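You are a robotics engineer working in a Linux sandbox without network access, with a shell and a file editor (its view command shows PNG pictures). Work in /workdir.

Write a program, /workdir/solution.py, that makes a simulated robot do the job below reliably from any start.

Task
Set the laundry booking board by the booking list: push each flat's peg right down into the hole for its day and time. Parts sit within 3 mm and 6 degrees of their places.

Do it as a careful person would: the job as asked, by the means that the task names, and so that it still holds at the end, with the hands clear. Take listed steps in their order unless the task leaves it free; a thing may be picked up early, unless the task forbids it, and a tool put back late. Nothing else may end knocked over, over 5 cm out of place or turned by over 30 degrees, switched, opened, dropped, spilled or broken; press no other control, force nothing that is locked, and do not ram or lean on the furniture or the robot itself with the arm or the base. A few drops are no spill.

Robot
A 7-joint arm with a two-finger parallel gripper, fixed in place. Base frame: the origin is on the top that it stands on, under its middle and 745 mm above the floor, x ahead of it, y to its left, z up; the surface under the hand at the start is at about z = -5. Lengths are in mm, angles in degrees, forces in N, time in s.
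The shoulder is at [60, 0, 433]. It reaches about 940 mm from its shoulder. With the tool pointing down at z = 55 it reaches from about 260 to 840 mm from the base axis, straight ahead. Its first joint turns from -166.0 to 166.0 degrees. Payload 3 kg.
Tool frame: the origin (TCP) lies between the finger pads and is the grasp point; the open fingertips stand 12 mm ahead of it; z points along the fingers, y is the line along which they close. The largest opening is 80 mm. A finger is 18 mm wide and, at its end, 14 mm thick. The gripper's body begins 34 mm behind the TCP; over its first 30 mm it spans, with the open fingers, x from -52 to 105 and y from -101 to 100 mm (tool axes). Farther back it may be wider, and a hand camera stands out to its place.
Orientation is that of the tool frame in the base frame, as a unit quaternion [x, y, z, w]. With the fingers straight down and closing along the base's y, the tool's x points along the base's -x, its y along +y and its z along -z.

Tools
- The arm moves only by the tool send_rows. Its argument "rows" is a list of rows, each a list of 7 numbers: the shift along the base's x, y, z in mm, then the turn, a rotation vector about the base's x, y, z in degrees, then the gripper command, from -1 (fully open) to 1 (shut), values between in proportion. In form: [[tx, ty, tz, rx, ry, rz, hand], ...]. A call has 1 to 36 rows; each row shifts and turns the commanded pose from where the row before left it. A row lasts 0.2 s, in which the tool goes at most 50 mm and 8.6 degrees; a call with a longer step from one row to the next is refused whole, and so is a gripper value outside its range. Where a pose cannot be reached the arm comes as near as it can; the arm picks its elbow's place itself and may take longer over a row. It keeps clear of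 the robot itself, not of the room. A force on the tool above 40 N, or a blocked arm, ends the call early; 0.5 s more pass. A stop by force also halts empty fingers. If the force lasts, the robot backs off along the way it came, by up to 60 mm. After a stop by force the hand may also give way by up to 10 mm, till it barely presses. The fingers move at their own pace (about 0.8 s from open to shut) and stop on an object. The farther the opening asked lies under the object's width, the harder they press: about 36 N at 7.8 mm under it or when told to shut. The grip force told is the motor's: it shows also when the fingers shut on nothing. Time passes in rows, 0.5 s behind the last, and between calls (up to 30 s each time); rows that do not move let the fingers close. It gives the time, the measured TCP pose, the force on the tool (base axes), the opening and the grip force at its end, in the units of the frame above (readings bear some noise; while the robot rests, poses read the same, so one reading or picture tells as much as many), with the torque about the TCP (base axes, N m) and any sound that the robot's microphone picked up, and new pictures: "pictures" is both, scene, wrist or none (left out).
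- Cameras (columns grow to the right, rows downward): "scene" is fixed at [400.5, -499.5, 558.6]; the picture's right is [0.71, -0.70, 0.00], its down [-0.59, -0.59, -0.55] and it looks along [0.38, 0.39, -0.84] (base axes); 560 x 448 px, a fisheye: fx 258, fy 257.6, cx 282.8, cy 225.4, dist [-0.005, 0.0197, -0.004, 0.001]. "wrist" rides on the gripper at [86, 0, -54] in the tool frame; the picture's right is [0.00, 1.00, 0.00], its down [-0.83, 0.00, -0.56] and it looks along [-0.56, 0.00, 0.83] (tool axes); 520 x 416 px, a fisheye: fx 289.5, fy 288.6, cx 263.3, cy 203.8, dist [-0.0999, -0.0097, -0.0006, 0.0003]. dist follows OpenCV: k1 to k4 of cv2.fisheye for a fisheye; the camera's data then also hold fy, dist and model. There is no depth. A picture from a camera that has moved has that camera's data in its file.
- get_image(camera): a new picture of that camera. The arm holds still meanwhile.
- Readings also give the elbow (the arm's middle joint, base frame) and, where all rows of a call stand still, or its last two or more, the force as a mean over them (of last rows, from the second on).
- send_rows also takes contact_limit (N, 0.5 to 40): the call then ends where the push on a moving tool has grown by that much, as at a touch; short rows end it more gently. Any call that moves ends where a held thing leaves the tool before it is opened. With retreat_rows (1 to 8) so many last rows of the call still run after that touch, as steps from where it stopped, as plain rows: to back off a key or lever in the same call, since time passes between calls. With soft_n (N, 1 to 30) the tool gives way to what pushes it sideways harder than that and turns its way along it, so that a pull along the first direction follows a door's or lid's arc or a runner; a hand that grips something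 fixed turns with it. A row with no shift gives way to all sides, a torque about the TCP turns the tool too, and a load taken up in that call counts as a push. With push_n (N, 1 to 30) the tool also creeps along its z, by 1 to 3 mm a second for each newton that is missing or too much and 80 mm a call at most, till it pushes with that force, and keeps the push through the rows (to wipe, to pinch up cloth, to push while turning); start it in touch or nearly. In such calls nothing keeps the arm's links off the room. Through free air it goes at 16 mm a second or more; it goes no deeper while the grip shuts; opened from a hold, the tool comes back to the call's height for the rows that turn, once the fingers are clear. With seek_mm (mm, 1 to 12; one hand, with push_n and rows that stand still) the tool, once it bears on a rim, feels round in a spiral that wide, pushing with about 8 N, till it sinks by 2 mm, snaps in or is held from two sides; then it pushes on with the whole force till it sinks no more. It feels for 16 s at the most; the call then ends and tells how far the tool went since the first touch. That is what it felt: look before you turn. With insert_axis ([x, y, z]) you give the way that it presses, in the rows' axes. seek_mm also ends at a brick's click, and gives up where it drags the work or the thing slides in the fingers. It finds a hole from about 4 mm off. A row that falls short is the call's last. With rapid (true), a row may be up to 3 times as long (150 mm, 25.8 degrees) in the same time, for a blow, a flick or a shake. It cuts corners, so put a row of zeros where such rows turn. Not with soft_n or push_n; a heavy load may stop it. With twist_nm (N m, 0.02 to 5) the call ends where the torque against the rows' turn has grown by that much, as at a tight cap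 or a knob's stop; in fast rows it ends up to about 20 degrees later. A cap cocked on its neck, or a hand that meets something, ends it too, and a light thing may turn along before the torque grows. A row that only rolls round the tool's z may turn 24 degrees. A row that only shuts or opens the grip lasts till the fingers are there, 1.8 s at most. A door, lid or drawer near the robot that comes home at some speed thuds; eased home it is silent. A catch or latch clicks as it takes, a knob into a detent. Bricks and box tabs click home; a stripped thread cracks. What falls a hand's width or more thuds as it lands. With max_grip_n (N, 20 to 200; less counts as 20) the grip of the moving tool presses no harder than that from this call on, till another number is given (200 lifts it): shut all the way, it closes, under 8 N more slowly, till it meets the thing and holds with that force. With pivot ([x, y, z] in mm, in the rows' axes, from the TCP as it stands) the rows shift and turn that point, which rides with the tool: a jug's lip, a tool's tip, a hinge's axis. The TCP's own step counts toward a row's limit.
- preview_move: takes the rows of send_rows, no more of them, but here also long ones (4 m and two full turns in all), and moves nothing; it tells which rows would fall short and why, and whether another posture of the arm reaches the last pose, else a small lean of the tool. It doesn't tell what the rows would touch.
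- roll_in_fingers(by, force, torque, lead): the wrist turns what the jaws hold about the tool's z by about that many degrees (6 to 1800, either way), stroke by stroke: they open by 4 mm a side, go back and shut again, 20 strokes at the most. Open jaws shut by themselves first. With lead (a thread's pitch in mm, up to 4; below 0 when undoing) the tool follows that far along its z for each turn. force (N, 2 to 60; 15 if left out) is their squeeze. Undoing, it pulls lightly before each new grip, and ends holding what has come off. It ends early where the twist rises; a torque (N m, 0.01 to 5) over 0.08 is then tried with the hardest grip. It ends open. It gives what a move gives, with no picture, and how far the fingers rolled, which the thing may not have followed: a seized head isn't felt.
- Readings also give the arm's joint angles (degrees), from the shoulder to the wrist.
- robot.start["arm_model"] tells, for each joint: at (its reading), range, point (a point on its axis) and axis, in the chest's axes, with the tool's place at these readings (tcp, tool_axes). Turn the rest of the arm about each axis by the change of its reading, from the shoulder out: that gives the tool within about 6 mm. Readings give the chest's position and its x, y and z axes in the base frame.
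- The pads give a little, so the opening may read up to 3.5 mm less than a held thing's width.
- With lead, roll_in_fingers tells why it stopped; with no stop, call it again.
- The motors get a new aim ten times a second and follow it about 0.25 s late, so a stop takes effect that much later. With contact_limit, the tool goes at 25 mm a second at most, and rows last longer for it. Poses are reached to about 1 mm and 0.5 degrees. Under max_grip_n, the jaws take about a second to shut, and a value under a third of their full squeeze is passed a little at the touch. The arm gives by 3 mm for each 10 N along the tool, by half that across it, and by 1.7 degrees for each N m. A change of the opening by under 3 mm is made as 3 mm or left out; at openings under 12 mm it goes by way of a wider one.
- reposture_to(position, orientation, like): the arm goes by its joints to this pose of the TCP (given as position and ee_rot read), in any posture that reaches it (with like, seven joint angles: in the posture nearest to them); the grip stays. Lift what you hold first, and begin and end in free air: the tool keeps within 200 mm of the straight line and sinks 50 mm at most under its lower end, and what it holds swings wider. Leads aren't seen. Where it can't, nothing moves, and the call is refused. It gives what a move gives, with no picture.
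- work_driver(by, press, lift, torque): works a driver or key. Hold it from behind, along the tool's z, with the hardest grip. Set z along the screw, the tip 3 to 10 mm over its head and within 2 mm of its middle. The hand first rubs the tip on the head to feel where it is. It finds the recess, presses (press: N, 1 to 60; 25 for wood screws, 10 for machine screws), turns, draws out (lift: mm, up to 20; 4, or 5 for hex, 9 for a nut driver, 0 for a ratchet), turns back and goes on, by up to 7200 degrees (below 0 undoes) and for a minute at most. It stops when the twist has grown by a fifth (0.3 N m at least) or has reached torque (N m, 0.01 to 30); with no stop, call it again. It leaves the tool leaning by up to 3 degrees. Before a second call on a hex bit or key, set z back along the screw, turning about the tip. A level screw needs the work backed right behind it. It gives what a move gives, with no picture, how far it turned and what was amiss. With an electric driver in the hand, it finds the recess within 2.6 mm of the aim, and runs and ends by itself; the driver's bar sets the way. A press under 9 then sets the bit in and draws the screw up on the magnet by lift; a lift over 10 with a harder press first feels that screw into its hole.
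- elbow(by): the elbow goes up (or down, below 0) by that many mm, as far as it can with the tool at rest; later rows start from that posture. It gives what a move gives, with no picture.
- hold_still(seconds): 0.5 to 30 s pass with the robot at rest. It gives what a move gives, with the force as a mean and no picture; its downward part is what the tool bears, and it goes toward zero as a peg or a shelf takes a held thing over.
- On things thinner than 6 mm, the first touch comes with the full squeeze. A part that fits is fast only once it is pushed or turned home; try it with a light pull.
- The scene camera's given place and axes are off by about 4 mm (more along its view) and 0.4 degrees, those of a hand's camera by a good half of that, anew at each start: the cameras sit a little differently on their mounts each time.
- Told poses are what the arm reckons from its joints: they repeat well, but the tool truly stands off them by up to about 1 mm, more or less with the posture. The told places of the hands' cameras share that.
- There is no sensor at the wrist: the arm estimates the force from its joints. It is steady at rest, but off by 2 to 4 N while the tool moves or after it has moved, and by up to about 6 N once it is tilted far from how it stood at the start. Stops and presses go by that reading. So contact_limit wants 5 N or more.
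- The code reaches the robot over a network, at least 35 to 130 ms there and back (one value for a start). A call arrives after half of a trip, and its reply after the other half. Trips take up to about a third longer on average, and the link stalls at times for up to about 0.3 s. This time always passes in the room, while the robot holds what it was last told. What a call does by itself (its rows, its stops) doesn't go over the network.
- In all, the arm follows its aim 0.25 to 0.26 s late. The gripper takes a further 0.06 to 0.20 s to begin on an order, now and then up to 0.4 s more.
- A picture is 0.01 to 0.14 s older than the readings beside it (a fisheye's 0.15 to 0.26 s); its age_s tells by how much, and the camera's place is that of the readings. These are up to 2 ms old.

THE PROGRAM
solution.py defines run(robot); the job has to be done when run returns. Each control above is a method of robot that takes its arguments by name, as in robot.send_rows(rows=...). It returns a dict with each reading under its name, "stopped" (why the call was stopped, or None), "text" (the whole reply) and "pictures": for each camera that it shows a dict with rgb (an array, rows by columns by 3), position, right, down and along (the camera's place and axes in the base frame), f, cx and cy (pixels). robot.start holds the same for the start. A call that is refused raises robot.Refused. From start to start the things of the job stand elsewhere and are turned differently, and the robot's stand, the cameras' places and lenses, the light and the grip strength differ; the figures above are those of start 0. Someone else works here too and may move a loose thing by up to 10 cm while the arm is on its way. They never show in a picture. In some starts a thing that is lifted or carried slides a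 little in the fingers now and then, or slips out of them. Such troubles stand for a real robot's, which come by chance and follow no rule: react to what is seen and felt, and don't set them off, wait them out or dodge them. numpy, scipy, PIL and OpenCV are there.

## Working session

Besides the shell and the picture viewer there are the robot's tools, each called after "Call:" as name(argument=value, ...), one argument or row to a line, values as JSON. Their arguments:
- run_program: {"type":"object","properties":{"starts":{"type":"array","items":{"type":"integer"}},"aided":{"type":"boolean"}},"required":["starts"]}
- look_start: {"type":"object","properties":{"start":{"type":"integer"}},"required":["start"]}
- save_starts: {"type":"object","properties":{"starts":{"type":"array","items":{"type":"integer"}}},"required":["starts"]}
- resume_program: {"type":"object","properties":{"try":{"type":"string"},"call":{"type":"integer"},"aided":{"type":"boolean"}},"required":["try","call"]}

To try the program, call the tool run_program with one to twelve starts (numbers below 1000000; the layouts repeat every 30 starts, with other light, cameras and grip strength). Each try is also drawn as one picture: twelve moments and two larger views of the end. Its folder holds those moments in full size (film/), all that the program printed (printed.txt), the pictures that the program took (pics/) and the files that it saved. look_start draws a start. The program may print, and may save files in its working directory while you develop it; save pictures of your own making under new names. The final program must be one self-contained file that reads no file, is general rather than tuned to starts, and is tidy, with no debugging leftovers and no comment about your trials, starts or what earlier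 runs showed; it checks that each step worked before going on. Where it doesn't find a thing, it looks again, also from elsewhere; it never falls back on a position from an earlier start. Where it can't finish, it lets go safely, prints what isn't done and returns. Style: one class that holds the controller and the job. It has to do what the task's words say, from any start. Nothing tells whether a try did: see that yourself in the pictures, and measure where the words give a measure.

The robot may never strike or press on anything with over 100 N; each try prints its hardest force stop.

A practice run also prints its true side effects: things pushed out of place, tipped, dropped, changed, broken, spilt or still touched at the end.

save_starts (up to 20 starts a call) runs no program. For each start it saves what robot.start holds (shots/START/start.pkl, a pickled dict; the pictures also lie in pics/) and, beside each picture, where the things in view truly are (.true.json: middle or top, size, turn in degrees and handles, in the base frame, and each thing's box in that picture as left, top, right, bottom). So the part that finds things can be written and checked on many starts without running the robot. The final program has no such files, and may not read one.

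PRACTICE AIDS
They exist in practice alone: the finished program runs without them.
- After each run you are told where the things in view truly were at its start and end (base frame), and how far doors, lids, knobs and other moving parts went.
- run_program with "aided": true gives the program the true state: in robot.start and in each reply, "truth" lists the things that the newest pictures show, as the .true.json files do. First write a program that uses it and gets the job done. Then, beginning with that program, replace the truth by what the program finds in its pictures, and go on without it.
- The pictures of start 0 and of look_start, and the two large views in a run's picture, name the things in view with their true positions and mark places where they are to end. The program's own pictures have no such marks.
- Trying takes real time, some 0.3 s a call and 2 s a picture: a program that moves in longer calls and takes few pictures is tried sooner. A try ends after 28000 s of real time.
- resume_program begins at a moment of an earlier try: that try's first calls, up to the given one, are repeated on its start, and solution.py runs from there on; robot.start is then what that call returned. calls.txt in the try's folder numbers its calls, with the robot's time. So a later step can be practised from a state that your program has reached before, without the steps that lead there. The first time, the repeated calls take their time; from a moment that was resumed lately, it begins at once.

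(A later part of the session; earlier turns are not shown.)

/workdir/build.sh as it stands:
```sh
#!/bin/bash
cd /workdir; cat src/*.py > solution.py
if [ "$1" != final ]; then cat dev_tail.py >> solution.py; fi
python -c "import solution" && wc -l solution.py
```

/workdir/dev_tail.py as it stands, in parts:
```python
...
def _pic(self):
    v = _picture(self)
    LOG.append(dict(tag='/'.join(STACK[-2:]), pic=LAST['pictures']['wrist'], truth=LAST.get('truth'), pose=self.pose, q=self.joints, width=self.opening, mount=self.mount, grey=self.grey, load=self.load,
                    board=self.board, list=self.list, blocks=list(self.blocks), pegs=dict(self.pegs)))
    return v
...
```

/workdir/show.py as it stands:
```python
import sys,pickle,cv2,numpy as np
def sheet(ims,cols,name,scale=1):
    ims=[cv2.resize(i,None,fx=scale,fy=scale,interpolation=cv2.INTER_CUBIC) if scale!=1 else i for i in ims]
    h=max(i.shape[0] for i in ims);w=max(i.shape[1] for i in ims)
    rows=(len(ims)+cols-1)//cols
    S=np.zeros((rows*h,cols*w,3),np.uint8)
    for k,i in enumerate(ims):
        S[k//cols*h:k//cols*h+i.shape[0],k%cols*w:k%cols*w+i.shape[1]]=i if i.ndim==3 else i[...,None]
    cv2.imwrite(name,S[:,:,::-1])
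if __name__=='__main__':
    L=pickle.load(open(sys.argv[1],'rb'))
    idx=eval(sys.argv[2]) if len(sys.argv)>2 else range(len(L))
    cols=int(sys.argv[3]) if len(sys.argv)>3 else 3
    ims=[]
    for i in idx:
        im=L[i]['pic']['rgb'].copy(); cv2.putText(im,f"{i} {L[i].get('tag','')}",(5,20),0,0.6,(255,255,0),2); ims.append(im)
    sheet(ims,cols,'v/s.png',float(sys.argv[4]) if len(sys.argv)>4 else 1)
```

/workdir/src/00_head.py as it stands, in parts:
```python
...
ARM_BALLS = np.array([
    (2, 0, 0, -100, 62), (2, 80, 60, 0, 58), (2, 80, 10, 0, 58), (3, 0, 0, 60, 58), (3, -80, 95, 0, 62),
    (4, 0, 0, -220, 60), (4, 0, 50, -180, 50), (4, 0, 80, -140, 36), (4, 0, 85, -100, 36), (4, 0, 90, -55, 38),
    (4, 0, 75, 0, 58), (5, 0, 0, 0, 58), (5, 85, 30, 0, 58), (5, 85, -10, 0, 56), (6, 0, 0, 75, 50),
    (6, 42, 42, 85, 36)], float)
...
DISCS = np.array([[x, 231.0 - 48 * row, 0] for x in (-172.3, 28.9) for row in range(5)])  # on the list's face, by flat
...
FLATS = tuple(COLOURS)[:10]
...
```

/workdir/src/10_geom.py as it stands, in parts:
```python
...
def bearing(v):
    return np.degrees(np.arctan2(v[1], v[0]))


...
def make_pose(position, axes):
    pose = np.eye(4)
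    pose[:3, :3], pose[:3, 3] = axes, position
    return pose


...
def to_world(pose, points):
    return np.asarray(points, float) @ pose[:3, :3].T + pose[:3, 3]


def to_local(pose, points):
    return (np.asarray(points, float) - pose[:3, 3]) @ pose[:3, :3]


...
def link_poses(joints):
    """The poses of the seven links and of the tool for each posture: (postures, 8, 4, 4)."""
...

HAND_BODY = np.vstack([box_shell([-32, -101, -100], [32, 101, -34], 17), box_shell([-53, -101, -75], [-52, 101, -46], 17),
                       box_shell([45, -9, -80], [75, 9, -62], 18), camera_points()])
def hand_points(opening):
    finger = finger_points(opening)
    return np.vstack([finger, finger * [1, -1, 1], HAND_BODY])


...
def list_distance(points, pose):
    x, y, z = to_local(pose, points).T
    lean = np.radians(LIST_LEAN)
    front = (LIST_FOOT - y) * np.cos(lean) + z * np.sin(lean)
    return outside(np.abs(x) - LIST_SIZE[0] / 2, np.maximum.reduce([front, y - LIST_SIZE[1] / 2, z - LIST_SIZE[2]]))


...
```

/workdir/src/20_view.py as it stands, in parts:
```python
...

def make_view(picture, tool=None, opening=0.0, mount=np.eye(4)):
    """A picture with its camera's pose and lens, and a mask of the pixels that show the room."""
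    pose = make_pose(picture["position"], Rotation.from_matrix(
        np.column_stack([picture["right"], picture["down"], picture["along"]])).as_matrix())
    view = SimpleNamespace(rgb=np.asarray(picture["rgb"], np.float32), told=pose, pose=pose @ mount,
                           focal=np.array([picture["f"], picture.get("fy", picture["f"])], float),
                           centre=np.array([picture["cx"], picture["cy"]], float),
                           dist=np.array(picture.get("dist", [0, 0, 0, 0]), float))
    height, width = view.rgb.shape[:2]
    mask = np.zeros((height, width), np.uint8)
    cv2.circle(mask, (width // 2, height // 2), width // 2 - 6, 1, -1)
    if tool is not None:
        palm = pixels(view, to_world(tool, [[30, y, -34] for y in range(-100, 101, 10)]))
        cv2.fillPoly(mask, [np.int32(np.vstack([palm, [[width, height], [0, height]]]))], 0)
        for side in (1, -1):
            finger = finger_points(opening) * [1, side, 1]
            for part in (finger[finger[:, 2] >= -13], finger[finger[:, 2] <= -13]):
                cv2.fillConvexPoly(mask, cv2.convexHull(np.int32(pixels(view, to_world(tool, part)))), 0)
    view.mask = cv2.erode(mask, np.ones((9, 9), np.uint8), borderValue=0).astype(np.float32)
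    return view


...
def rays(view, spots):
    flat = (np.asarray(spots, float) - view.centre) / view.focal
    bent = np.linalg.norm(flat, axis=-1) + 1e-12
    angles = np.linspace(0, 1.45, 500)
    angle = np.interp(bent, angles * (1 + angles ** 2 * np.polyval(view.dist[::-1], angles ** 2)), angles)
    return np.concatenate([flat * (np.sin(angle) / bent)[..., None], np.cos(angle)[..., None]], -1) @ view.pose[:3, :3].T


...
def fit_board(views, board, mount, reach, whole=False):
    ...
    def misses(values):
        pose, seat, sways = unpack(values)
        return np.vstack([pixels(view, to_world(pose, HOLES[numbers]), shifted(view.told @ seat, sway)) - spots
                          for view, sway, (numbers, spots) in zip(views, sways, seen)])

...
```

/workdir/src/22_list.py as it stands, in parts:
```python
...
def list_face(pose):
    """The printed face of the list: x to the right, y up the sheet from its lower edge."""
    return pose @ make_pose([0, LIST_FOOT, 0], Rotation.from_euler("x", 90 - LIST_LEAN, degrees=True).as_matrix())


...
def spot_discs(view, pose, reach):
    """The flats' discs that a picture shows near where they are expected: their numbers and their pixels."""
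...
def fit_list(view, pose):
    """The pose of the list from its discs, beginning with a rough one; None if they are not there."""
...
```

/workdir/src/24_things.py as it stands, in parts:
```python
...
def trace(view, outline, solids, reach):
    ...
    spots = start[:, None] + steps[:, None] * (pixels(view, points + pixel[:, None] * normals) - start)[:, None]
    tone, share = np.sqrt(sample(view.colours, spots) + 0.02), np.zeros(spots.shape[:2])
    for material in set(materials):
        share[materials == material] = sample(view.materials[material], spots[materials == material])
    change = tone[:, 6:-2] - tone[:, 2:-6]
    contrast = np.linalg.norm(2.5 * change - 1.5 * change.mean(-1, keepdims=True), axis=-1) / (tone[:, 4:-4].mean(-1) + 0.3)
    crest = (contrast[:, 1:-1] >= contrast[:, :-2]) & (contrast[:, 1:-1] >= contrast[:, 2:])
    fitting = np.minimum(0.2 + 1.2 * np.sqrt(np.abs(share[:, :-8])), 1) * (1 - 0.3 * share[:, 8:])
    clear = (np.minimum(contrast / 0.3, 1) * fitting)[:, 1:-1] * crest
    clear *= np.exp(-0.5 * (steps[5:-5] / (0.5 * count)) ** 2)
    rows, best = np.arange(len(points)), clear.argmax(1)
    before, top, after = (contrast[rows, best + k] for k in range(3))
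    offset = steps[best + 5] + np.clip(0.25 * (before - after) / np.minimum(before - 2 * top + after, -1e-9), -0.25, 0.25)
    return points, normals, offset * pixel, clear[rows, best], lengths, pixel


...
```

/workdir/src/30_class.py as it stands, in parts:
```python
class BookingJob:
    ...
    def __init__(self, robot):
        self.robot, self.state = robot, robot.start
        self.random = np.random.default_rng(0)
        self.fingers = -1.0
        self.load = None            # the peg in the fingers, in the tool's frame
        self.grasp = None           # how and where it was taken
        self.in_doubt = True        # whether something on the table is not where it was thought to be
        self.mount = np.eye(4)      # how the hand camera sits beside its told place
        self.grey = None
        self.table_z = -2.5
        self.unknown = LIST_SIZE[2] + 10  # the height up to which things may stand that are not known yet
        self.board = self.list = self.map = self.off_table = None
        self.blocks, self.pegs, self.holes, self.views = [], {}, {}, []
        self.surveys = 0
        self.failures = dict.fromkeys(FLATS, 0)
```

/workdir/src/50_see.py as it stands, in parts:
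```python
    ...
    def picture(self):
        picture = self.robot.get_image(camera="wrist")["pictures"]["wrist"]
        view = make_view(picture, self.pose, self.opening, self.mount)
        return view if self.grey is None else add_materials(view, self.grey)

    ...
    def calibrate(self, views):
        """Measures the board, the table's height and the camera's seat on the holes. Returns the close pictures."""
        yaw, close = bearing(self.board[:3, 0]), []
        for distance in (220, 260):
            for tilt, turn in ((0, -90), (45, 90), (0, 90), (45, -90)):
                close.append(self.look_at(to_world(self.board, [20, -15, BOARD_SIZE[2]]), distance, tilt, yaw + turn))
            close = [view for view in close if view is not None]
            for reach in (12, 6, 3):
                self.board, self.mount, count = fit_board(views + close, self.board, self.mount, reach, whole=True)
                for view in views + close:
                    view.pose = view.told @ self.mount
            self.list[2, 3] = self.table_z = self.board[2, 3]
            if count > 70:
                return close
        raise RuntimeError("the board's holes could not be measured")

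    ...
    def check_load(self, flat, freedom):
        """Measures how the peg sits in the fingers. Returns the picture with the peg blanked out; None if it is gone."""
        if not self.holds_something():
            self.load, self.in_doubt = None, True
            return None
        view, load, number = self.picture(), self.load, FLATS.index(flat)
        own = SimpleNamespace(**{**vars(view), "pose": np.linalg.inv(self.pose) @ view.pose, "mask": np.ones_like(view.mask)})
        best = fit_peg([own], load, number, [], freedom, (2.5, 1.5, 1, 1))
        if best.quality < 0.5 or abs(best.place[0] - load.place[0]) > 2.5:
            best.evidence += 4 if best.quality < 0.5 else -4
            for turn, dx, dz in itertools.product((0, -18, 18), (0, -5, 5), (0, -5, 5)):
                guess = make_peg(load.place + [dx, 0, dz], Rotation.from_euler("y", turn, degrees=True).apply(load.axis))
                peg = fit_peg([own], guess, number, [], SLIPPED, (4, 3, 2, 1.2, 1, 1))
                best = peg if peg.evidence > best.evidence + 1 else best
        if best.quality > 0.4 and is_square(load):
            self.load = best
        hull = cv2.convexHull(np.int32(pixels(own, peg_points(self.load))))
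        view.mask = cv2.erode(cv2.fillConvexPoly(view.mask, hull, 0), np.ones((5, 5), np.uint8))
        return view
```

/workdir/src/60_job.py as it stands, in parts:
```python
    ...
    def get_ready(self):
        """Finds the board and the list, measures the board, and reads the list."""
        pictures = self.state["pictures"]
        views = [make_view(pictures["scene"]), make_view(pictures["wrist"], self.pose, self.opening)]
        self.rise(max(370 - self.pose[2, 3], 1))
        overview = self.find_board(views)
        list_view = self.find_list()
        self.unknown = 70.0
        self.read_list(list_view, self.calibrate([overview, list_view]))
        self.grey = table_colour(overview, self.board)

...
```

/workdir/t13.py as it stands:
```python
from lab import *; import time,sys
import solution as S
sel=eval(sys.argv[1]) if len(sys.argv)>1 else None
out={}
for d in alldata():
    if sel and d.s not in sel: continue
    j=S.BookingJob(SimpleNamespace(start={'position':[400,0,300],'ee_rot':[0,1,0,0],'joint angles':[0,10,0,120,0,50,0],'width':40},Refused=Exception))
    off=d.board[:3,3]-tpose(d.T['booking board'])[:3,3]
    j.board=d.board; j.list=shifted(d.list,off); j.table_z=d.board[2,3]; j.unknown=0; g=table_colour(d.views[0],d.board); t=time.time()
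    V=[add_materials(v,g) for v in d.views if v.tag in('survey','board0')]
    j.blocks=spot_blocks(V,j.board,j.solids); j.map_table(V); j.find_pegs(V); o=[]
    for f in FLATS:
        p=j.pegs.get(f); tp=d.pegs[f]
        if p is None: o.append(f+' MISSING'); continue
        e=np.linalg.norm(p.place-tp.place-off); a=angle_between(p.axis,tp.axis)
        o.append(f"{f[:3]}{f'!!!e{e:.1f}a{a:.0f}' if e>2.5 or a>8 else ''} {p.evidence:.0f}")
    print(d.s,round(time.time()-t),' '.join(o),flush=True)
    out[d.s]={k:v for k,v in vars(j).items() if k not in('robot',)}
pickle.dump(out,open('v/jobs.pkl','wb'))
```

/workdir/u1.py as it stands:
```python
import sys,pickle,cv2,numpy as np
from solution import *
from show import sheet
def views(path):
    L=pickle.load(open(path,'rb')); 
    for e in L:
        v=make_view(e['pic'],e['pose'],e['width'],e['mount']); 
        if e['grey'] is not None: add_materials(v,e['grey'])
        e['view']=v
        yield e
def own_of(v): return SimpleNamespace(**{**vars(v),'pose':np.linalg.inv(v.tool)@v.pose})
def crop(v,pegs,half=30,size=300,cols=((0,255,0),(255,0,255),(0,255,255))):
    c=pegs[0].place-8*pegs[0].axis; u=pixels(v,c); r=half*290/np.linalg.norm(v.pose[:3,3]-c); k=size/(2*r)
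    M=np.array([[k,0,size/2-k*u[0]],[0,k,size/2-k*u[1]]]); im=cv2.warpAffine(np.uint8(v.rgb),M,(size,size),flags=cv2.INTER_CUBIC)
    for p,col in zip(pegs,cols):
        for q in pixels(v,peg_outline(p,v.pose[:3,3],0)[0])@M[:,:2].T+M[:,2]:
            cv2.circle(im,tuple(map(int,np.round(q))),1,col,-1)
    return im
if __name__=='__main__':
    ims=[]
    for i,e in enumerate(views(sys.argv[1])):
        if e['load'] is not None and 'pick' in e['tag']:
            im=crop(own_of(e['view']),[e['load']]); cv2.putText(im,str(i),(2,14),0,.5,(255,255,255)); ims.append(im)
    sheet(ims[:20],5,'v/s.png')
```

```bash
cd /workdir && cat > ed.py <<'E'
def sub(path,a,b):
    path=path if '/' in path or path.endswith('.py') else [p for p in __import__('glob').glob('src/*.py') if path in p][0]
    s=open(path).read(); assert s.count(a)==1,(path,a,s.count(a)); open(path,'w').write(s.replace(a,b))
def between(path,a,b,new):
    path=path if '/' in path or path.endswith('.py') else [p for p in __import__('glob').glob('src/*.py') if path in p][0]
    s=open(path).read(); i=s.index(a); k=s.index(b,i) if b else len(s); open(path,'w').write(s[:i]+new+s[k:])
E
python - <<'E'
from ed import *
between('20_view','def make_view',"                           focal=",'''def camera_pose(picture):
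    axes = np.column_stack([picture["right"], picture["down"], picture["along"]])
    return make_pose(picture["position"], Rotation.from_matrix(axes).as_matrix())


def make_view(picture, tool=None, opening=0.0, mount=None):
    """A picture with its camera's pose and lens, and a mask of the pixels that show the room."""
    view = SimpleNamespace(rgb=np.asarray(picture["rgb"], np.float32), tool=tool,
                           pose=camera_pose(picture) if tool is None else tool @ mount,
''')
sub('20_view','view.told @ seat','view.tool @ seat')
sub('50_see','view.told @ self.mount','view.tool @ self.mount')
sub('50_see','np.linalg.inv(self.pose) @ view.pose','self.mount')
sub('30_class','''        self.mount = np.eye(4)      # how the hand camera sits beside its told place
''','''        self.mount = np.linalg.inv(self.pose) @ camera_pose(self.state["pictures"]["wrist"])  # the hand camera on the tool
''')
sub('60_job','self.pose, self.opening)]','self.pose, self.opening, self.mount)]')
sub('10_geom','[-52, 101, -46]','[-52, 101, -42]')
sub('24_things','''    clear = (np.minimum(contrast / 0.3, 1) * fitting)[:, 1:-1] * crest
''','''    plain = np.where(materials == FLATS.index("white"), 0.16, 0.3)[:, None]
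    clear = (np.minimum(contrast / plain, 1) * fitting)[:, 1:-1] * crest
''')
sub('t13.py',"'width':40}","'width':40,'pictures':{'wrist':dict(position=[0,0,0],right=[1,0,0],down=[0,1,0],along=[0,0,1])}}")
E
./build.sh
```

```text
1739 solution.py
```

Call:
run_program(
  starts=[33,34,40,46,55,41],
)

```text
start 33: the program ran to its end; ended at 691 s after 433 calls; force stops 1, the hardest at 40 N; side effects: none; picture: runs/013_start33/film.png
truly, at the start (base frame, mm): booking board middle [488.0, 276.0, 11.0], turned 135.0 degrees; red booking peg middle [606.0, -98.0, 16.0], turned -176.0 degrees; yellow booking peg middle [432.0, 573.0, 16.0], turned 62.0 degrees; blue booking peg middle [646.0, 115.0, 16.0], turned -65.0 degrees; green booking peg middle [775.0, 0.0, 8.0], turned -136.0 degrees; white booking peg middle [238.0, 477.0, 24.0], turned 132.0 degrees; orange booking peg middle [257.0, 408.0, 24.0], turned 132.0 degrees; black booking peg middle [769.0, 87.0, 24.0], turned 135.0 degrees; pink booking peg middle [400.0, 608.0, 16.0], turned 62.0 degrees; purple booking peg middle [305.0, 451.0, 24.0], turned 132.0 degrees; brown booking peg middle [548.0, 21.0, 8.0], turned 51.0 degrees; booking list middle [315.0, 87.0, 128.0], turned 137.0 degrees; brown peg block middle [700.0, 64.0, 10.0], turned 135.0 degrees; beige peg block middle [283.0, 475.0, 10.0], turned 132.0 degrees
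truly, at the end (base frame, mm): booking board middle [488.0, 276.0, 11.0], turned 135.0 degrees; red booking peg middle [521.0, 351.0, 26.0], turned 112.0 degrees; yellow booking peg middle [542.0, 177.0, 26.0], turned 44.0 degrees; blue booking peg middle [418.0, 378.0, 26.0], turned -40.0 degrees; green booking peg middle [586.0, 286.0, 26.0], turned -112.0 degrees; white booking peg middle [346.0, 373.0, 26.0], turned 147.0 degrees; orange booking peg middle [515.0, 280.0, 26.0], turned 102.0 degrees; black booking peg middle [411.0, 307.0, 26.0], turned 165.0 degrees; pink booking peg middle [423.0, 449.0, 26.0], turned -84.0 degrees; purple booking peg middle [580.0, 215.0, 26.0], turned 92.0 degrees; brown booking peg middle [444.0, 274.0, 26.0], turned 8.0 degrees; beige peg block middle [283.0, 475.0, 10.0], turned 132.0 degrees; booking list middle [310.0, 87.0, 128.0], turned 136.0 degrees
The board is set by the list.
cpu 127.512255538 pictures 124 failures {} surveys 2

start 34: the program ran to its end; ended at 523 s after 293 calls; force stops 0; side effects: none; picture: runs/013_start34/film.png
truly, at the start (base frame, mm): booking board middle [416.0, 325.0, 16.0], turned -3.0 degrees; red booking peg middle [26.0, 398.0, 21.0], turned 104.0 degrees; yellow booking peg middle [668.0, 245.0, 29.0], turned 0.0 degrees; blue booking peg middle [148.0, 270.0, 29.0], turned -6.0 degrees; green booking peg middle [88.0, 309.0, 29.0], turned -6.0 degrees; white booking peg middle [773.0, 329.0, 21.0], turned 104.0 degrees; orange booking peg middle [668.0, 375.0, 29.0], turned 0.0 degrees; black booking peg middle [81.0, 245.0, 29.0], turned -6.0 degrees; pink booking peg middle [752.0, 121.0, 21.0], turned -73.0 degrees; purple booking peg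 middle [668.0, 310.0, 29.0], turned 0.0 degrees; brown booking peg middle [183.0, 464.0, 21.0], turned -14.0 degrees; beige peg block middle [700.0, 310.0, 15.0], turned 0.0 degrees
truly, at the end (base frame, mm): booking board middle [416.0, 325.0, 16.0], turned -3.0 degrees; red booking peg middle [442.0, 248.0, 31.0], turned 64.0 degrees; yellow booking peg middle [310.0, 362.0, 31.0], turned 36.0 degrees; blue booking peg middle [537.0, 297.0, 31.0], turned -51.0 degrees; green booking peg middle [350.0, 252.0, 31.0], turned -81.0 degrees; white booking peg middle [586.0, 349.0, 31.0], turned 104.0 degrees; orange booking peg middle [399.0, 304.0, 31.0], turned 5.0 degrees; black booking peg middle [81.0, 245.0, 29.0], turned -6.0 degrees; pink booking peg middle [580.0, 240.0, 31.0], turned 89.0 degrees; purple booking peg middle [307.0, 309.0, 31.0], turned 70.0 degrees; brown booking peg middle [447.0, 355.0, 31.0], turned -32.0 degrees; booking list middle [394.0, 573.0, 133.0], turned -1.0 degrees; beige peg block middle [700.0, 310.0, 15.0], turned 0.0 degrees
Not done: these pegs are not in their holes: black
cpu 140.608562759 pictures 89 failures {'brown': 1} surveys 3

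start 40: the program ran to its end; ended at 480 s after 284 calls; force stops 0; side effects: none; picture: runs/013_start40/film.png
truly, at the start (base frame, mm): booking board middle [523.0, 240.0, 11.0], turned 135.0 degrees; red booking peg middle [772.0, -141.0, 16.0], turned 46.0 degrees; yellow booking peg middle [350.0, 503.0, 24.0], turned 134.0 degrees; blue booking peg middle [687.0, 84.0, 16.0], turned 121.0 degrees; green booking peg middle [758.0, -53.0, 16.0], turned -71.0 degrees; white booking peg middle [235.0, 481.0, 24.0], turned 134.0 degrees; orange booking peg middle [285.0, 337.0, 16.0], turned -152.0 degrees; black booking peg middle [906.0, -6.0, 16.0], turned 173.0 degrees; pink booking peg middle [283.0, 527.0, 24.0], turned 134.0 degrees; purple booking peg middle [303.0, 458.0, 24.0], turned 134.0 degrees; brown booking peg middle [689.0, 28.0, 24.0], turned 135.0 degrees; booking list middle [392.0, 16.0, 128.0], turned 137.0 degrees; beige peg block middle [281.0, 481.0, 10.0], turned 134.0 degrees; brown peg block middle [735.0, 28.0, 10.0], turned 135.0 degrees
truly, at the end (base frame, mm): booking board middle [523.0, 240.0, 11.0], turned 135.0 degrees; red booking peg middle [556.0, 316.0, 26.0], turned 140.0 degrees; yellow booking peg middle [577.0, 142.0, 26.0], turned 54.0 degrees; blue booking peg middle [453.0, 343.0, 26.0], turned 147.0 degrees; green booking peg middle [621.0, 250.0, 26.0], turned -36.0 degrees; white booking peg middle [382.0, 336.0, 26.0], turned 84.0 degrees; orange booking peg middle [551.0, 245.0, 26.0], turned 178.0 degrees; black booking peg middle [447.0, 271.0, 26.0], turned 16.0 degrees; pink booking peg middle [458.0, 412.0, 26.0], turned 125.0 degrees; purple booking peg middle [616.0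, 180.0, 26.0], turned 89.0 degrees; brown booking peg middle [480.0, 239.0, 26.0], turned 145.0 degrees; booking list middle [386.0, 17.0, 128.0], turned 135.0 degrees
The board is set by the list.
cpu 98.974213208 pictures 83 failures {} surveys 2

start 46: the program ran to its end; ended at 513 s after 290 calls; force stops 0; side effects: none; picture: runs/013_start46/film.png
truly, at the start (base frame, mm): booking board middle [310.0, -400.0, 16.0], turned -90.0 degrees; red booking peg middle [420.0, -68.0, 29.0], turned -90.0 degrees; yellow booking peg middle [245.0, -668.0, 29.0], turned -90.0 degrees; blue booking peg middle [240.0, -166.0, 21.0], turned -126.0 degrees; green booking peg middle [330.0, 48.0, 21.0], turned -173.0 degrees; white booking peg middle [371.0, -773.0, 21.0], turned 87.0 degrees; orange booking peg middle [355.0, -627.0, 21.0], turned -133.0 degrees; black booking peg middle [229.0, -49.0, 21.0], turned 13.0 degrees; pink booking peg middle [277.0, -732.0, 29.0], turned -90.0 degrees; purple booking peg middle [310.0, -668.0, 29.0], turned -90.0 degrees; brown booking peg middle [359.0, -180.0, 18.0], turned -149.0 degrees; brown peg block middle [355.0, -100.0, 15.0], turned -90.0 degrees; booking list middle [569.0, -390.0, 133.0], turned -90.0 degrees
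truly, at the end (base frame, mm): booking board middle [310.0, -400.0, 16.0], turned -90.0 degrees; red booking peg middle [235.0, -429.0, 31.0], turned 165.0 degrees; yellow booking peg middle [343.0, -292.0, 31.0], turned 5.0 degrees; blue booking peg middle [289.0, -522.0, 31.0], turned 114.0 degrees; green booking peg middle [234.0, -338.0, 31.0], turned 89.0 degrees; white booking peg middle [342.0, -568.0, 31.0], turned -3.0 degrees; orange booking peg middle [288.0, -384.0, 31.0], turned -133.0 degrees; black booking peg middle [343.0, -476.0, 31.0], turned 103.0 degrees; pink booking peg middle [235.0, -568.0, 31.0], turned -90.0 degrees; purple booking peg middle [288.0, -292.0, 31.0], turned -91.0 degrees; brown booking peg middle [342.0, -430.0, 31.0], turned 155.0 degrees; booking list middle [569.0, -390.0, 133.0], turned -90.0 degrees; beige peg block middle [310.0, -700.0, 15.0], turned -90.0 degrees
The board is set by the list.
cpu 112.322273972 pictures 83 failures {'brown': 1} surveys 2

start 55: the program ran to its end; ended at 451 s after 286 calls; force stops 0; side effects: none; picture: runs/013_start55/film.png
truly, at the start (base frame, mm): booking board middle [523.0, 241.0, 11.0], turned 135.0 degrees; red booking peg middle [675.0, -99.0, 16.0], turned 86.0 degrees; yellow booking peg middle [379.0, 476.0, 24.0], turned 135.0 degrees; blue booking peg middle [738.0, 84.0, 24.0], turned 132.0 degrees; green booking peg middle [757.0, 15.0, 24.0], turned 132.0 degrees; white booking peg middle [265.0, 452.0, 24.0], turned 135.0 degrees; orange booking peg middle [256.0, 355.0, 16.0], turned -148.0 degrees; black booking peg middle [805.0, 59.0, 24.0], turned 132.0 degrees; pink booking peg middle [393.0, 620.0, 16.0], turned -133.0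 degrees; purple booking peg middle [379.0, 407.0, 13.0], turned -108.0 degrees; brown booking peg middle [689.0, 40.0, 24.0], turned 132.0 degrees; booking list middle [385.0, 36.0, 128.0], turned 135.0 degrees; brown peg block middle [735.0, 38.0, 10.0], turned 132.0 degrees
truly, at the end (base frame, mm): booking board middle [523.0, 241.0, 11.0], turned 135.0 degrees; red booking peg middle [556.0, 316.0, 26.0], turned 131.0 degrees; yellow booking peg middle [578.0, 142.0, 26.0], turned 84.0 degrees; blue booking peg middle [453.0, 342.0, 26.0], turned 172.0 degrees; green booking peg middle [621.0, 251.0, 26.0], turned 152.0 degrees; white booking peg middle [382.0, 336.0, 26.0], turned 115.0 degrees; orange booking peg middle [110.0, 405.0, 8.0], turned -102.0 degrees; black booking peg middle [447.0, 272.0, 26.0], turned 162.0 degrees; pink booking peg middle [458.0, 413.0, 26.0], turned 16.0 degrees; purple booking peg middle [616.0, 180.0, 26.0], turned -48.0 degrees; brown booking peg middle [480.0, 240.0, 26.0], turned 147.0 degrees; beige peg block middle [311.0, 453.0, 10.0], turned 135.0 degrees
Stopped: no place was found to set the orange peg down
Not done: these pegs are not in their holes: orange
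cpu 99.861777488 pictures 81 failures {'orange': 1} surveys 2

start 41: the program ran to its end; ended at 891 s after 497 calls; force stops 0; side effects: none; picture: runs/013_start41/film.png
truly, at the start (base frame, mm): booking board middle [523.0, 216.0, 11.0], turned 136.0 degrees; yellow booking peg middle [421.0, 594.0, 16.0], turned -177.0 degrees; blue booking peg middle [731.0, 58.0, 24.0], turned 140.0 degrees; white booking peg middle [250.0, 527.0, 8.0], turned -133.0 degrees; orange booking peg middle [288.0, 384.0, 24.0], turned 135.0 degrees; black booking peg middle [891.0, -26.0, 16.0], turned -48.0 degrees; pink booking peg middle [316.0, 571.0, 16.0], turned -177.0 degrees; purple booking peg middle [374.0, 383.0, 8.0], turned -133.0 degrees; brown booking peg middle [689.0, 7.0, 24.0], turned 140.0 degrees; beige peg block middle [311.0, 453.0, 10.0], turned 135.0 degrees; booking list middle [311.0, 93.0, 128.0], turned 135.0 degrees
truly, at the end (base frame, mm): booking board middle [523.0, 216.0, 11.0], turned 136.0 degrees; red booking peg middle [554.0, 292.0, 26.0], turned -169.0 degrees; yellow booking peg middle [579.0, 118.0, 26.0], turned 74.0 degrees; blue booking peg middle [450.0, 316.0, 26.0], turned 170.0 degrees; green booking peg middle [621.0, 228.0, 26.0], turned 170.0 degrees; white booking peg middle [380.0, 309.0, 26.0], turned 155.0 degrees; orange booking peg middle [550.0, 221.0, 26.0], turned 95.0 degrees; black booking peg middle [446.0, 245.0, 26.0], turned 144.0 degrees; pink booking peg middle [454.0, 387.0, 26.0], turned 156.0 degrees; purple booking peg middle [617.0, 157.0, 26.0], turned 126.0 degrees; brown booking peg middle [479.0, 214.0, 26.0], turned 160.0 degrees; booking list middle [311.0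, 93.0, 128.0], turned 135.0 degrees; beige peg block middle [311.0, 453.0, 10.0], turned 135.0 degrees
The board is set by the list.
cpu 244.29408536 pictures 159 failures {'yellow': 2, 'white': 1, 'pink': 2} surveys 6
```

```bash
cd /workdir; for s in 33 40; do echo == $s; grep -n -B4 -A3 "! \(repo\|send_rows {}\)\|REFUSED" runs/013_start$s/log.txt | cut -c1-200; done; echo == 34; grep -n "black\|go 0\|None$" runs/013_start34/log.txt | cut -c1-200; echo == 55; tail -22 runs/013_start55/log.txt | cut -c1-200; echo == 41;  grep -n -B7 "bring_home.*False" runs/013_start41/log.txt | cut -c1-170
```

```text
== 33
77-  go 14 {width=26.0 cost=142.6 gap=6.1 opening=40.0 descent=55.0 tilt=-32} hang 58
78-  263s p47 confirm:yellow -> True peg[108.8 535.4   8.4][-51 -86   0] q0.82 e73 l127 cpu0
79-  p48 load [0.8 0.  8.9] 58.0 -> [1.  0.3 9. ] 58.0 q0.84 w24.7
80- 270s p48 pick:yellow -> True  cpu2
81:  REFUSED reposture_to it found no way there; nothing moved
82:  REFUSED reposture_to it found no way there; nothing moved
83:  REFUSED reposture_to it found no way there; nothing moved
84-  go 37 {yaw=40.0 lean=0.0 cost=22.3 descent=40.0 tilt=58} 
85-  p49 load [1.  0.3 9. ] 58.0 -> [1.  0.1 9.7] 58.0 q0.97 w24.7
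86-   283s p50 confirm:yellow -> True peg[107.1 531.   27.4][  0   0 100] q0.99 e68 l82 cpu0
== 40
== 34
13:      black peg[ 81.  242.9  39.9][  0   0 100] q0.77 e54 l377 board[-329.9  -97.7   40. ]
119:      black peg[ 80.8 244.   39.9][  0   0 100] q0.81 e57 l357 board[-330.2  -96.6   40. ]
150:      black peg[ 80.9 242.8  39.9][  0   0 100] q0.79 e57 l378 board[-330.1  -97.8   40. ]
== 55
  REFUSED reposture_to it found no way there; nothing moved
  REFUSED reposture_to it found no way there; nothing moved
  REFUSED reposture_to it found no way there; nothing moved
  REFUSED reposture_to it found no way there; nothing moved
  REFUSED reposture_to it found no way there; nothing moved
  go 40 None 
  p79 load [-1.4  0.   7. ] -39.0 -> [-1.5  0.   7.3] -39.0 q0.74 w25.0
  REFUSED reposture_to it found no way there; nothing moved
  REFUSED reposture_to it found no way there; nothing moved
  REFUSED reposture_to it found no way there; nothing moved
  REFUSED reposture_to it found no way there; nothing moved
  REFUSED reposture_to it found no way there; nothing moved
  go 40 None 
  p80 load [-1.5  0.   7.3] -39.0 -> [-1.5  0.   7.4] -39.0 q0.71 w25.0
  REFUSED reposture_to it found no way there; nothing moved
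  REFUSED reposture_to it found no way there; nothing moved
  REFUSED reposture_to it found no way there; nothing moved
  REFUSED reposture_to it found no way there; nothing moved
  REFUSED reposture_to it found no way there; nothing moved
  go 40 None 
  p81 load [-1.5  0.   7.4] -39.0 -> [-1.6  0.   7.5] -39.0 q0.77 w25.0
go 1 {width=26.0 cost=134.8 gap=4.2 opening=40.0 descent=55.0 tilt=51} hang -39
== 41
83-  go 15 {width=26.0 cost=20.2 gap=7.0 opening=40.0 descent=55.0 tilt=0} hang 0
84-  292s p49 confirm:pink -> True peg[316.4 571.6  26.8][  0   0 100] q0.88 e77 l120 cpu0
85-  p50 load [0. 0. 5.] 0.0 -> [ 0.3 -0.2  5. ] 0.0 q0.85 w25.2
86- 298s p50 pick:pink -> True  cpu1
87-    ! reposture_to {} the held thing left the tool; the commanded pose is now the  [451.4 397.4  98.3] [-0.1 -1.8  1.1] 0.0
88-  go 29 None 
89-  p50 load [ 0.3 -0.2  5. ] 0.0 -> LOST w0.0
90:300s p50 bring_home:pink -> False  cpu1
--
104-  go 6 {width=16.0 cost=257.4 gap=3.0 opening=30.0 descent=55.0 tilt=45} hang -135
105-  355s p60 confirm:yellow -> True peg[421.2 594.9   4.8][   0    0 -100] q0.91 e63 l121 cpu0
106-  p61 load [-19.1   0.   19.1] -135.0 -> [-19.5   0.1  19.1] -135.0 q0.59 w15.8
107- 361s p61 pick:yellow -> True  cpu1
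108-  go 32 {yaw=60.0 lean=100.0 cost=29.3 descent=40.0 tilt=-35} 
109-  p62 load [-19.5   0.1  19.1] -135.0 -> [-25.7   0.   23.6] -134.5 q0.44 w15.8
110-   374s p63 confirm:yellow -> False None cpu0
111:374s p63 bring_home:yellow -> False  cpu3
--
133-  454s p77 confirm:white -> True peg[199.7 570.8  26.8][  0   0 100] q0.81 e74 l132 cpu0
134-  p78 load [ 0. -0.  5.] 0.0 -> [-0.7 -0.2  4.9] 0.0 q0.81 w25.2
135- 460s p78 pick:white -> True  cpu1
136-  p79 load [-0.7 -0.2  4.9] 0.0 -> [-0.7 -0.2  5.1] 0.0 q0.74 w25.2
137-  go 40 {yaw=280.0 lean=0.0 cost=28.9 descent=40.0 tilt=0} 
138-  p80 load [-0.7 -0.2  5.1] 0.0 -> [-0.7 -0.1  4.8] 0.0 q0.74 w25.2
139-   473s p81 confirm:white -> True peg[200.7 570.3  26.8][  0   0 100] q0.81 e75 l132 cpu0
140:473s p81 bring_home:white -> False  cpu4
--
175-  596s p103 push_home -> True depth 22.4 cpu0
176-   599s p104 confirm:black -> True peg[446.9 245.2  36.8][  0   0 100] q0.87 e85 l97 cpu0
177-599s p104 bring_home:black -> True  cpu6
178-  603s p105 confirm:pink -> True peg[429.8 342.7  39.8][-99  10   0] q0.88 e72 l150 cpu0
179-  go 4 {width=26.0 cost=207.2 gap=1.5 opening=40.0 descent=55.0 tilt=-25} hang 65
180-  608s p106 confirm:pink -> True peg[431.2 342.4  39.8][-100    9    0] q0.85 e78 l128 cpu0
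181- 608s p106 pick:pink -> False  cpu2
182:608s p106 bring_home:pink -> False  cpu2
--
193-  639s p113 confirm:yellow -> True peg[116.3 486.9  26.8][  0   0 100] q0.85 e80 l132 cpu0
194-  p114 load [0. 0. 5.] 0.0 -> [ 0.8 -0.3  5.1] 0.0 q0.80 w24.8
195- 646s p114 pick:yellow -> True  cpu1
196-  p115 load [ 0.8 -0.3  5.1] 0.0 -> [ 0.8 -0.1  5.3] 0.0 q0.86 w24.8
197-  go 16 {yaw=200.0 lean=0.0 cost=18.2 descent=40.0 tilt=0} 
198-  p116 load [ 0.8 -0.1  5.3] 0.0 -> [ 0.8 -0.3  5.4] 0.0 q0.79 w24.8
199-   660s p117 confirm:yellow -> True peg[ 592.1 -100.4   26.8][  0   0 100] q0.87 e82 l132 cpu0
200:660s p117 bring_home:yellow -> False  cpu5
```

View /workdir/runs/013_start33/film.png

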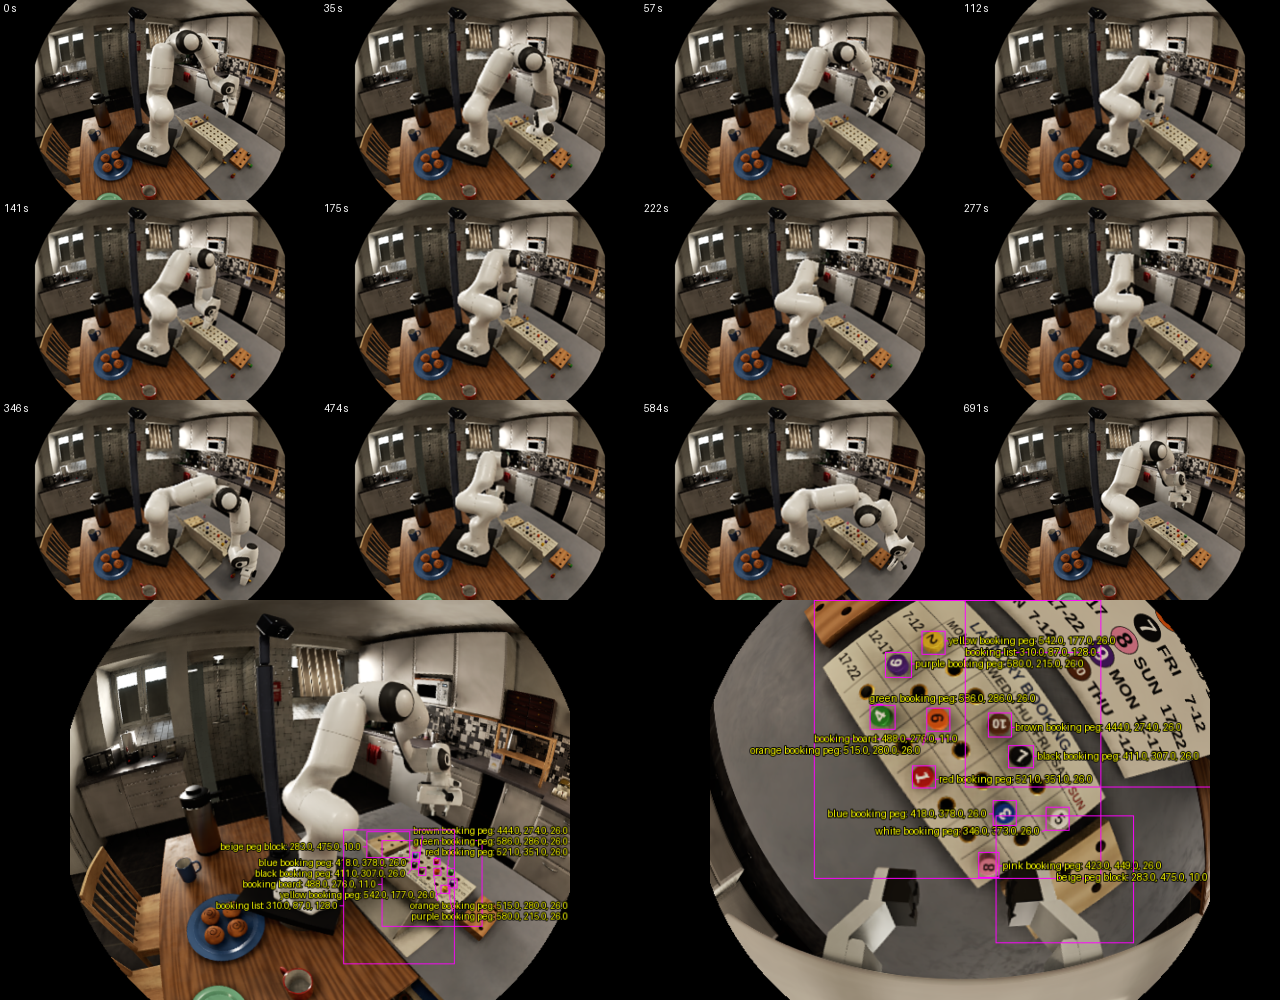

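```bash
cd /workdir && grep -n "!" runs/013_start33/log.txt runs/013_start40/log.txt | cut -c1-200; grep -n -B3 -A6 "REFUSED" runs/013_start55/log.txt | head -30 | cut -c1-170; cat > u6.py <<'E'
from u1 import *
np.set_printoptions(precision=1,suppress=True,linewidth=200)
L=pickle.load(open(sys.argv[1],'rb')); last=None
for i,e in enumerate(L):
    if e['list'] is None: continue
    v=make_view(e['pic'],e['pose'],e['width'],e['mount'])
    p=fit_list(v,e['list'])
    if p is not None and np.linalg.norm(v.pose[:3,3]-p[:3,3])<500: print(i,e['tag'],p[:3,3],round(bearing(p[:3,0]),1))
E
python u6.py runs/013_start33/log.pkl; echo; python u6.py runs/013_start40/log.pkl
```

```text
runs/013_start33/log.txt:38:     ! send_rows {'push_n': 10.0} stopped in row 3: the force on the tool passed its limit at  [410.2 307.3  41.6] [ 0.4 -0.8 -1.1] 24.7
runs/013_start40/log.txt:54:    ! send_rows {'contact_limit': 8.0} stopped in row 12: the force on the tool changed by as much  [620.8 249.9  61.5] [-0.6 -0.5 -0.7] 25.2
runs/013_start40/log.txt:55:     ! send_rows {'push_n': 10.0, 'seek_mm': 5} stopped in row 8: it sank and bears again, or is held from t [619.8 249.   42.1] [ 0.  -0.4  1.8] 25.2
132-  434s p77 confirm:orange -> True peg[ 99.  413.    8.7][-98  19   0] q0.99 e88 l149 cpu0
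133-  p78 load [-2.1 -0.   6.9] -39.0 -> [-1.4  0.   7. ] -39.0 q0.75 w25.0
134- 441s p78 pick:orange -> True  cpu2
135:  REFUSED reposture_to it found no way there; nothing moved
136:  REFUSED reposture_to it found no way there; nothing moved
137:  REFUSED reposture_to it found no way there; nothing moved
138:  REFUSED reposture_to it found no way there; nothing moved
139:  REFUSED reposture_to it found no way there; nothing moved
140-  go 40 None 
141-  p79 load [-1.4  0.   7. ] -39.0 -> [-1.5  0.   7.3] -39.0 q0.74 w25.0
142:  REFUSED reposture_to it found no way there; nothing moved
143:  REFUSED reposture_to it found no way there; nothing moved
144:  REFUSED reposture_to it found no way there; nothing moved
145:  REFUSED reposture_to it found no way there; nothing moved
146:  REFUSED reposture_to it found no way there; nothing moved
147-  go 40 None 
148-  p80 load [-1.5  0.   7.3] -39.0 -> [-1.5  0.   7.4] -39.0 q0.71 w25.0
149:  REFUSED reposture_to it found no way there; nothing moved
150:  REFUSED reposture_to it found no way there; nothing moved
151:  REFUSED reposture_to it found no way there; nothing moved
152:  REFUSED reposture_to it found no way there; nothing moved
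153:  REFUSED reposture_to it found no way there; nothing moved
154-  go 40 None 
155-  p81 load [-1.5  0.   7.4] -39.0 -> [-1.6  0.   7.5] -39.0 q0.77 w25.0
156-go 1 {width=26.0 cost=134.8 gap=4.2 opening=40.0 descent=55.0 tilt=51} hang -39
```

```bash
cd /workdir && cat > u6.py <<'E'
from u1 import *
np.set_printoptions(precision=1,suppress=True,linewidth=200)
L=pickle.load(open(sys.argv[1],'rb')); P=L[8]['list']
print(P[:3,3],bearing(P[:3,0]),L[-1]['list'][:3,3],bearing(L[-1]['list'][:3,0]))
for i,e in enumerate(L):
    if e['list'] is None: continue
    v=make_view(e['pic'],e['pose'],e['width'],L[-1]['mount'])
    n,s=spot_discs(v,P,14); o=''
    if len(n)>=2:
        F=list_face(P); r=rays(v,s); t=((F[:3,3]-v.pose[:3,3])@F[:3,2])/(r@F[:3,2]); d=to_local(F,v.pose[:3,3]+t[:,None]*r)-DISCS[n]
        o=f"{len(n)} {np.median(d,0)[:2]}"
    links=link_poses(e['q'])[0]; fr=links[ARM_BALLS[:,0].astype(int)]; c=(fr[:,:3,:3]@ARM_BALLS[:,1:4,None])[...,0]+fr[:,:3,3]
    g=list_distance(c,P)-ARM_BALLS[:,4]; h=list_distance(to_world(e['pose'],hand_points(e['width'])),P)
    if o or min(g.min(),h.min())<45: print(i,e['tag'][-20:],o,'arm',g.argmin(),round(g.min()),'hand',round(h.min()))
E
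python u6.py runs/013_start33/log.pkl; echo; python u6.py runs/013_start40/log.pkl
```

```text
[315.3  87.2  -4.6] 137.51636838793274 [315.3  87.2  -4.6] 137.51636838793274
2 calibrate 2 [0.1 0. ] arm 11 212 hand 213
5 calibrate  arm 12 61 hand 41
6 survey 3 [-2.   0.6] arm 15 148 hand 102
8 survey 2 [-0.3  0.3] arm 11 182 hand 140
10 survey 2 [0.2 0.2] arm 15 293 hand 241
12 survey 2 [0.7 1.9] arm 15 275 hand 213
13 survey 5 [-0.6 -0.2] arm 15 303 hand 250
55 ome:brown/pick:brown 2 [-0.4  0.9] arm 15 50 hand 5
56 ome:brown/pick:brown 2 [0.2 1.3] arm 15 51 hand 7
88 ng_home:red/pick:red  arm 10 118 hand 44
91 ome:red/set_down:red  arm 11 38 hand 42
92 _down:red/let_go:red  arm 11 38 hand 41
94 ng_home:red/pick:red  arm 10 96 hand 31
95 ng_home:red/pick:red  arm 10 95 hand 28
98 ng_home:red/pick:red  arm 11 32 hand 59
99 ng_home:red/pick:red  arm 11 33 hand 58
105 green/set_down:green  arm 11 29 hand 37
106 n:green/let_go:green  arm 11 33 hand 36
107 ome:green/pick:green  arm 11 95 hand 32
110 green/set_down:green  arm 10 109 hand 27
111 n:green/let_go:green  arm 10 116 hand 30
112 ome:green/pick:green  arm 11 24 hand 46
113 ome:green/pick:green  arm 11 23 hand 46
116 survey 3 [-4.7  7.4] arm 6 272 hand 201
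118 survey 4 [1.1 6.2] arm 6 287 hand 237
123 survey 2 [1.4 3.9] arm 6 296 hand 271

[390.8  15.2  -5.8] 136.4009536133322 [390.8  15.2  -5.8] 136.4009536133322
10 survey 3 [ 0.8 -0.2] arm 15 192 hand 144
12 survey 5 [ 0.7 -1.5] arm 15 115 hand 61
13 survey 4 [0.6 0.1] arm 15 267 hand 220
52 ome:black/pick:black  arm 10 95 hand 33
53 ome:black/pick:black  arm 10 96 hand 32
56 ome:black/pick:black  arm 11 30 hand 67
57 ome:black/pick:black  arm 11 31 hand 66
60 ng_home:red/pick:red  arm 11 30 hand 83
61 ng_home:red/pick:red  arm 11 42 hand 57
62 ng_home:red/pick:red  arm 11 42 hand 55
63 ome:red/set_down:red  arm 11 39 hand 51
64 _down:red/let_go:red  arm 11 39 hand 50
70 ng_home:red/pick:red  arm 11 29 hand 66
71 ng_home:red/pick:red  arm 11 32 hand 67
76 survey 2 [4.9 3. ] arm 10 139 hand 138
78 survey 3 [3.5 4.3] arm 10 177 hand 167
81 survey 3 [3.7 1.9] arm 10 170 hand 179
82 survey/find_list 9 [5.4 2.3] arm 11 299 hand 255
```

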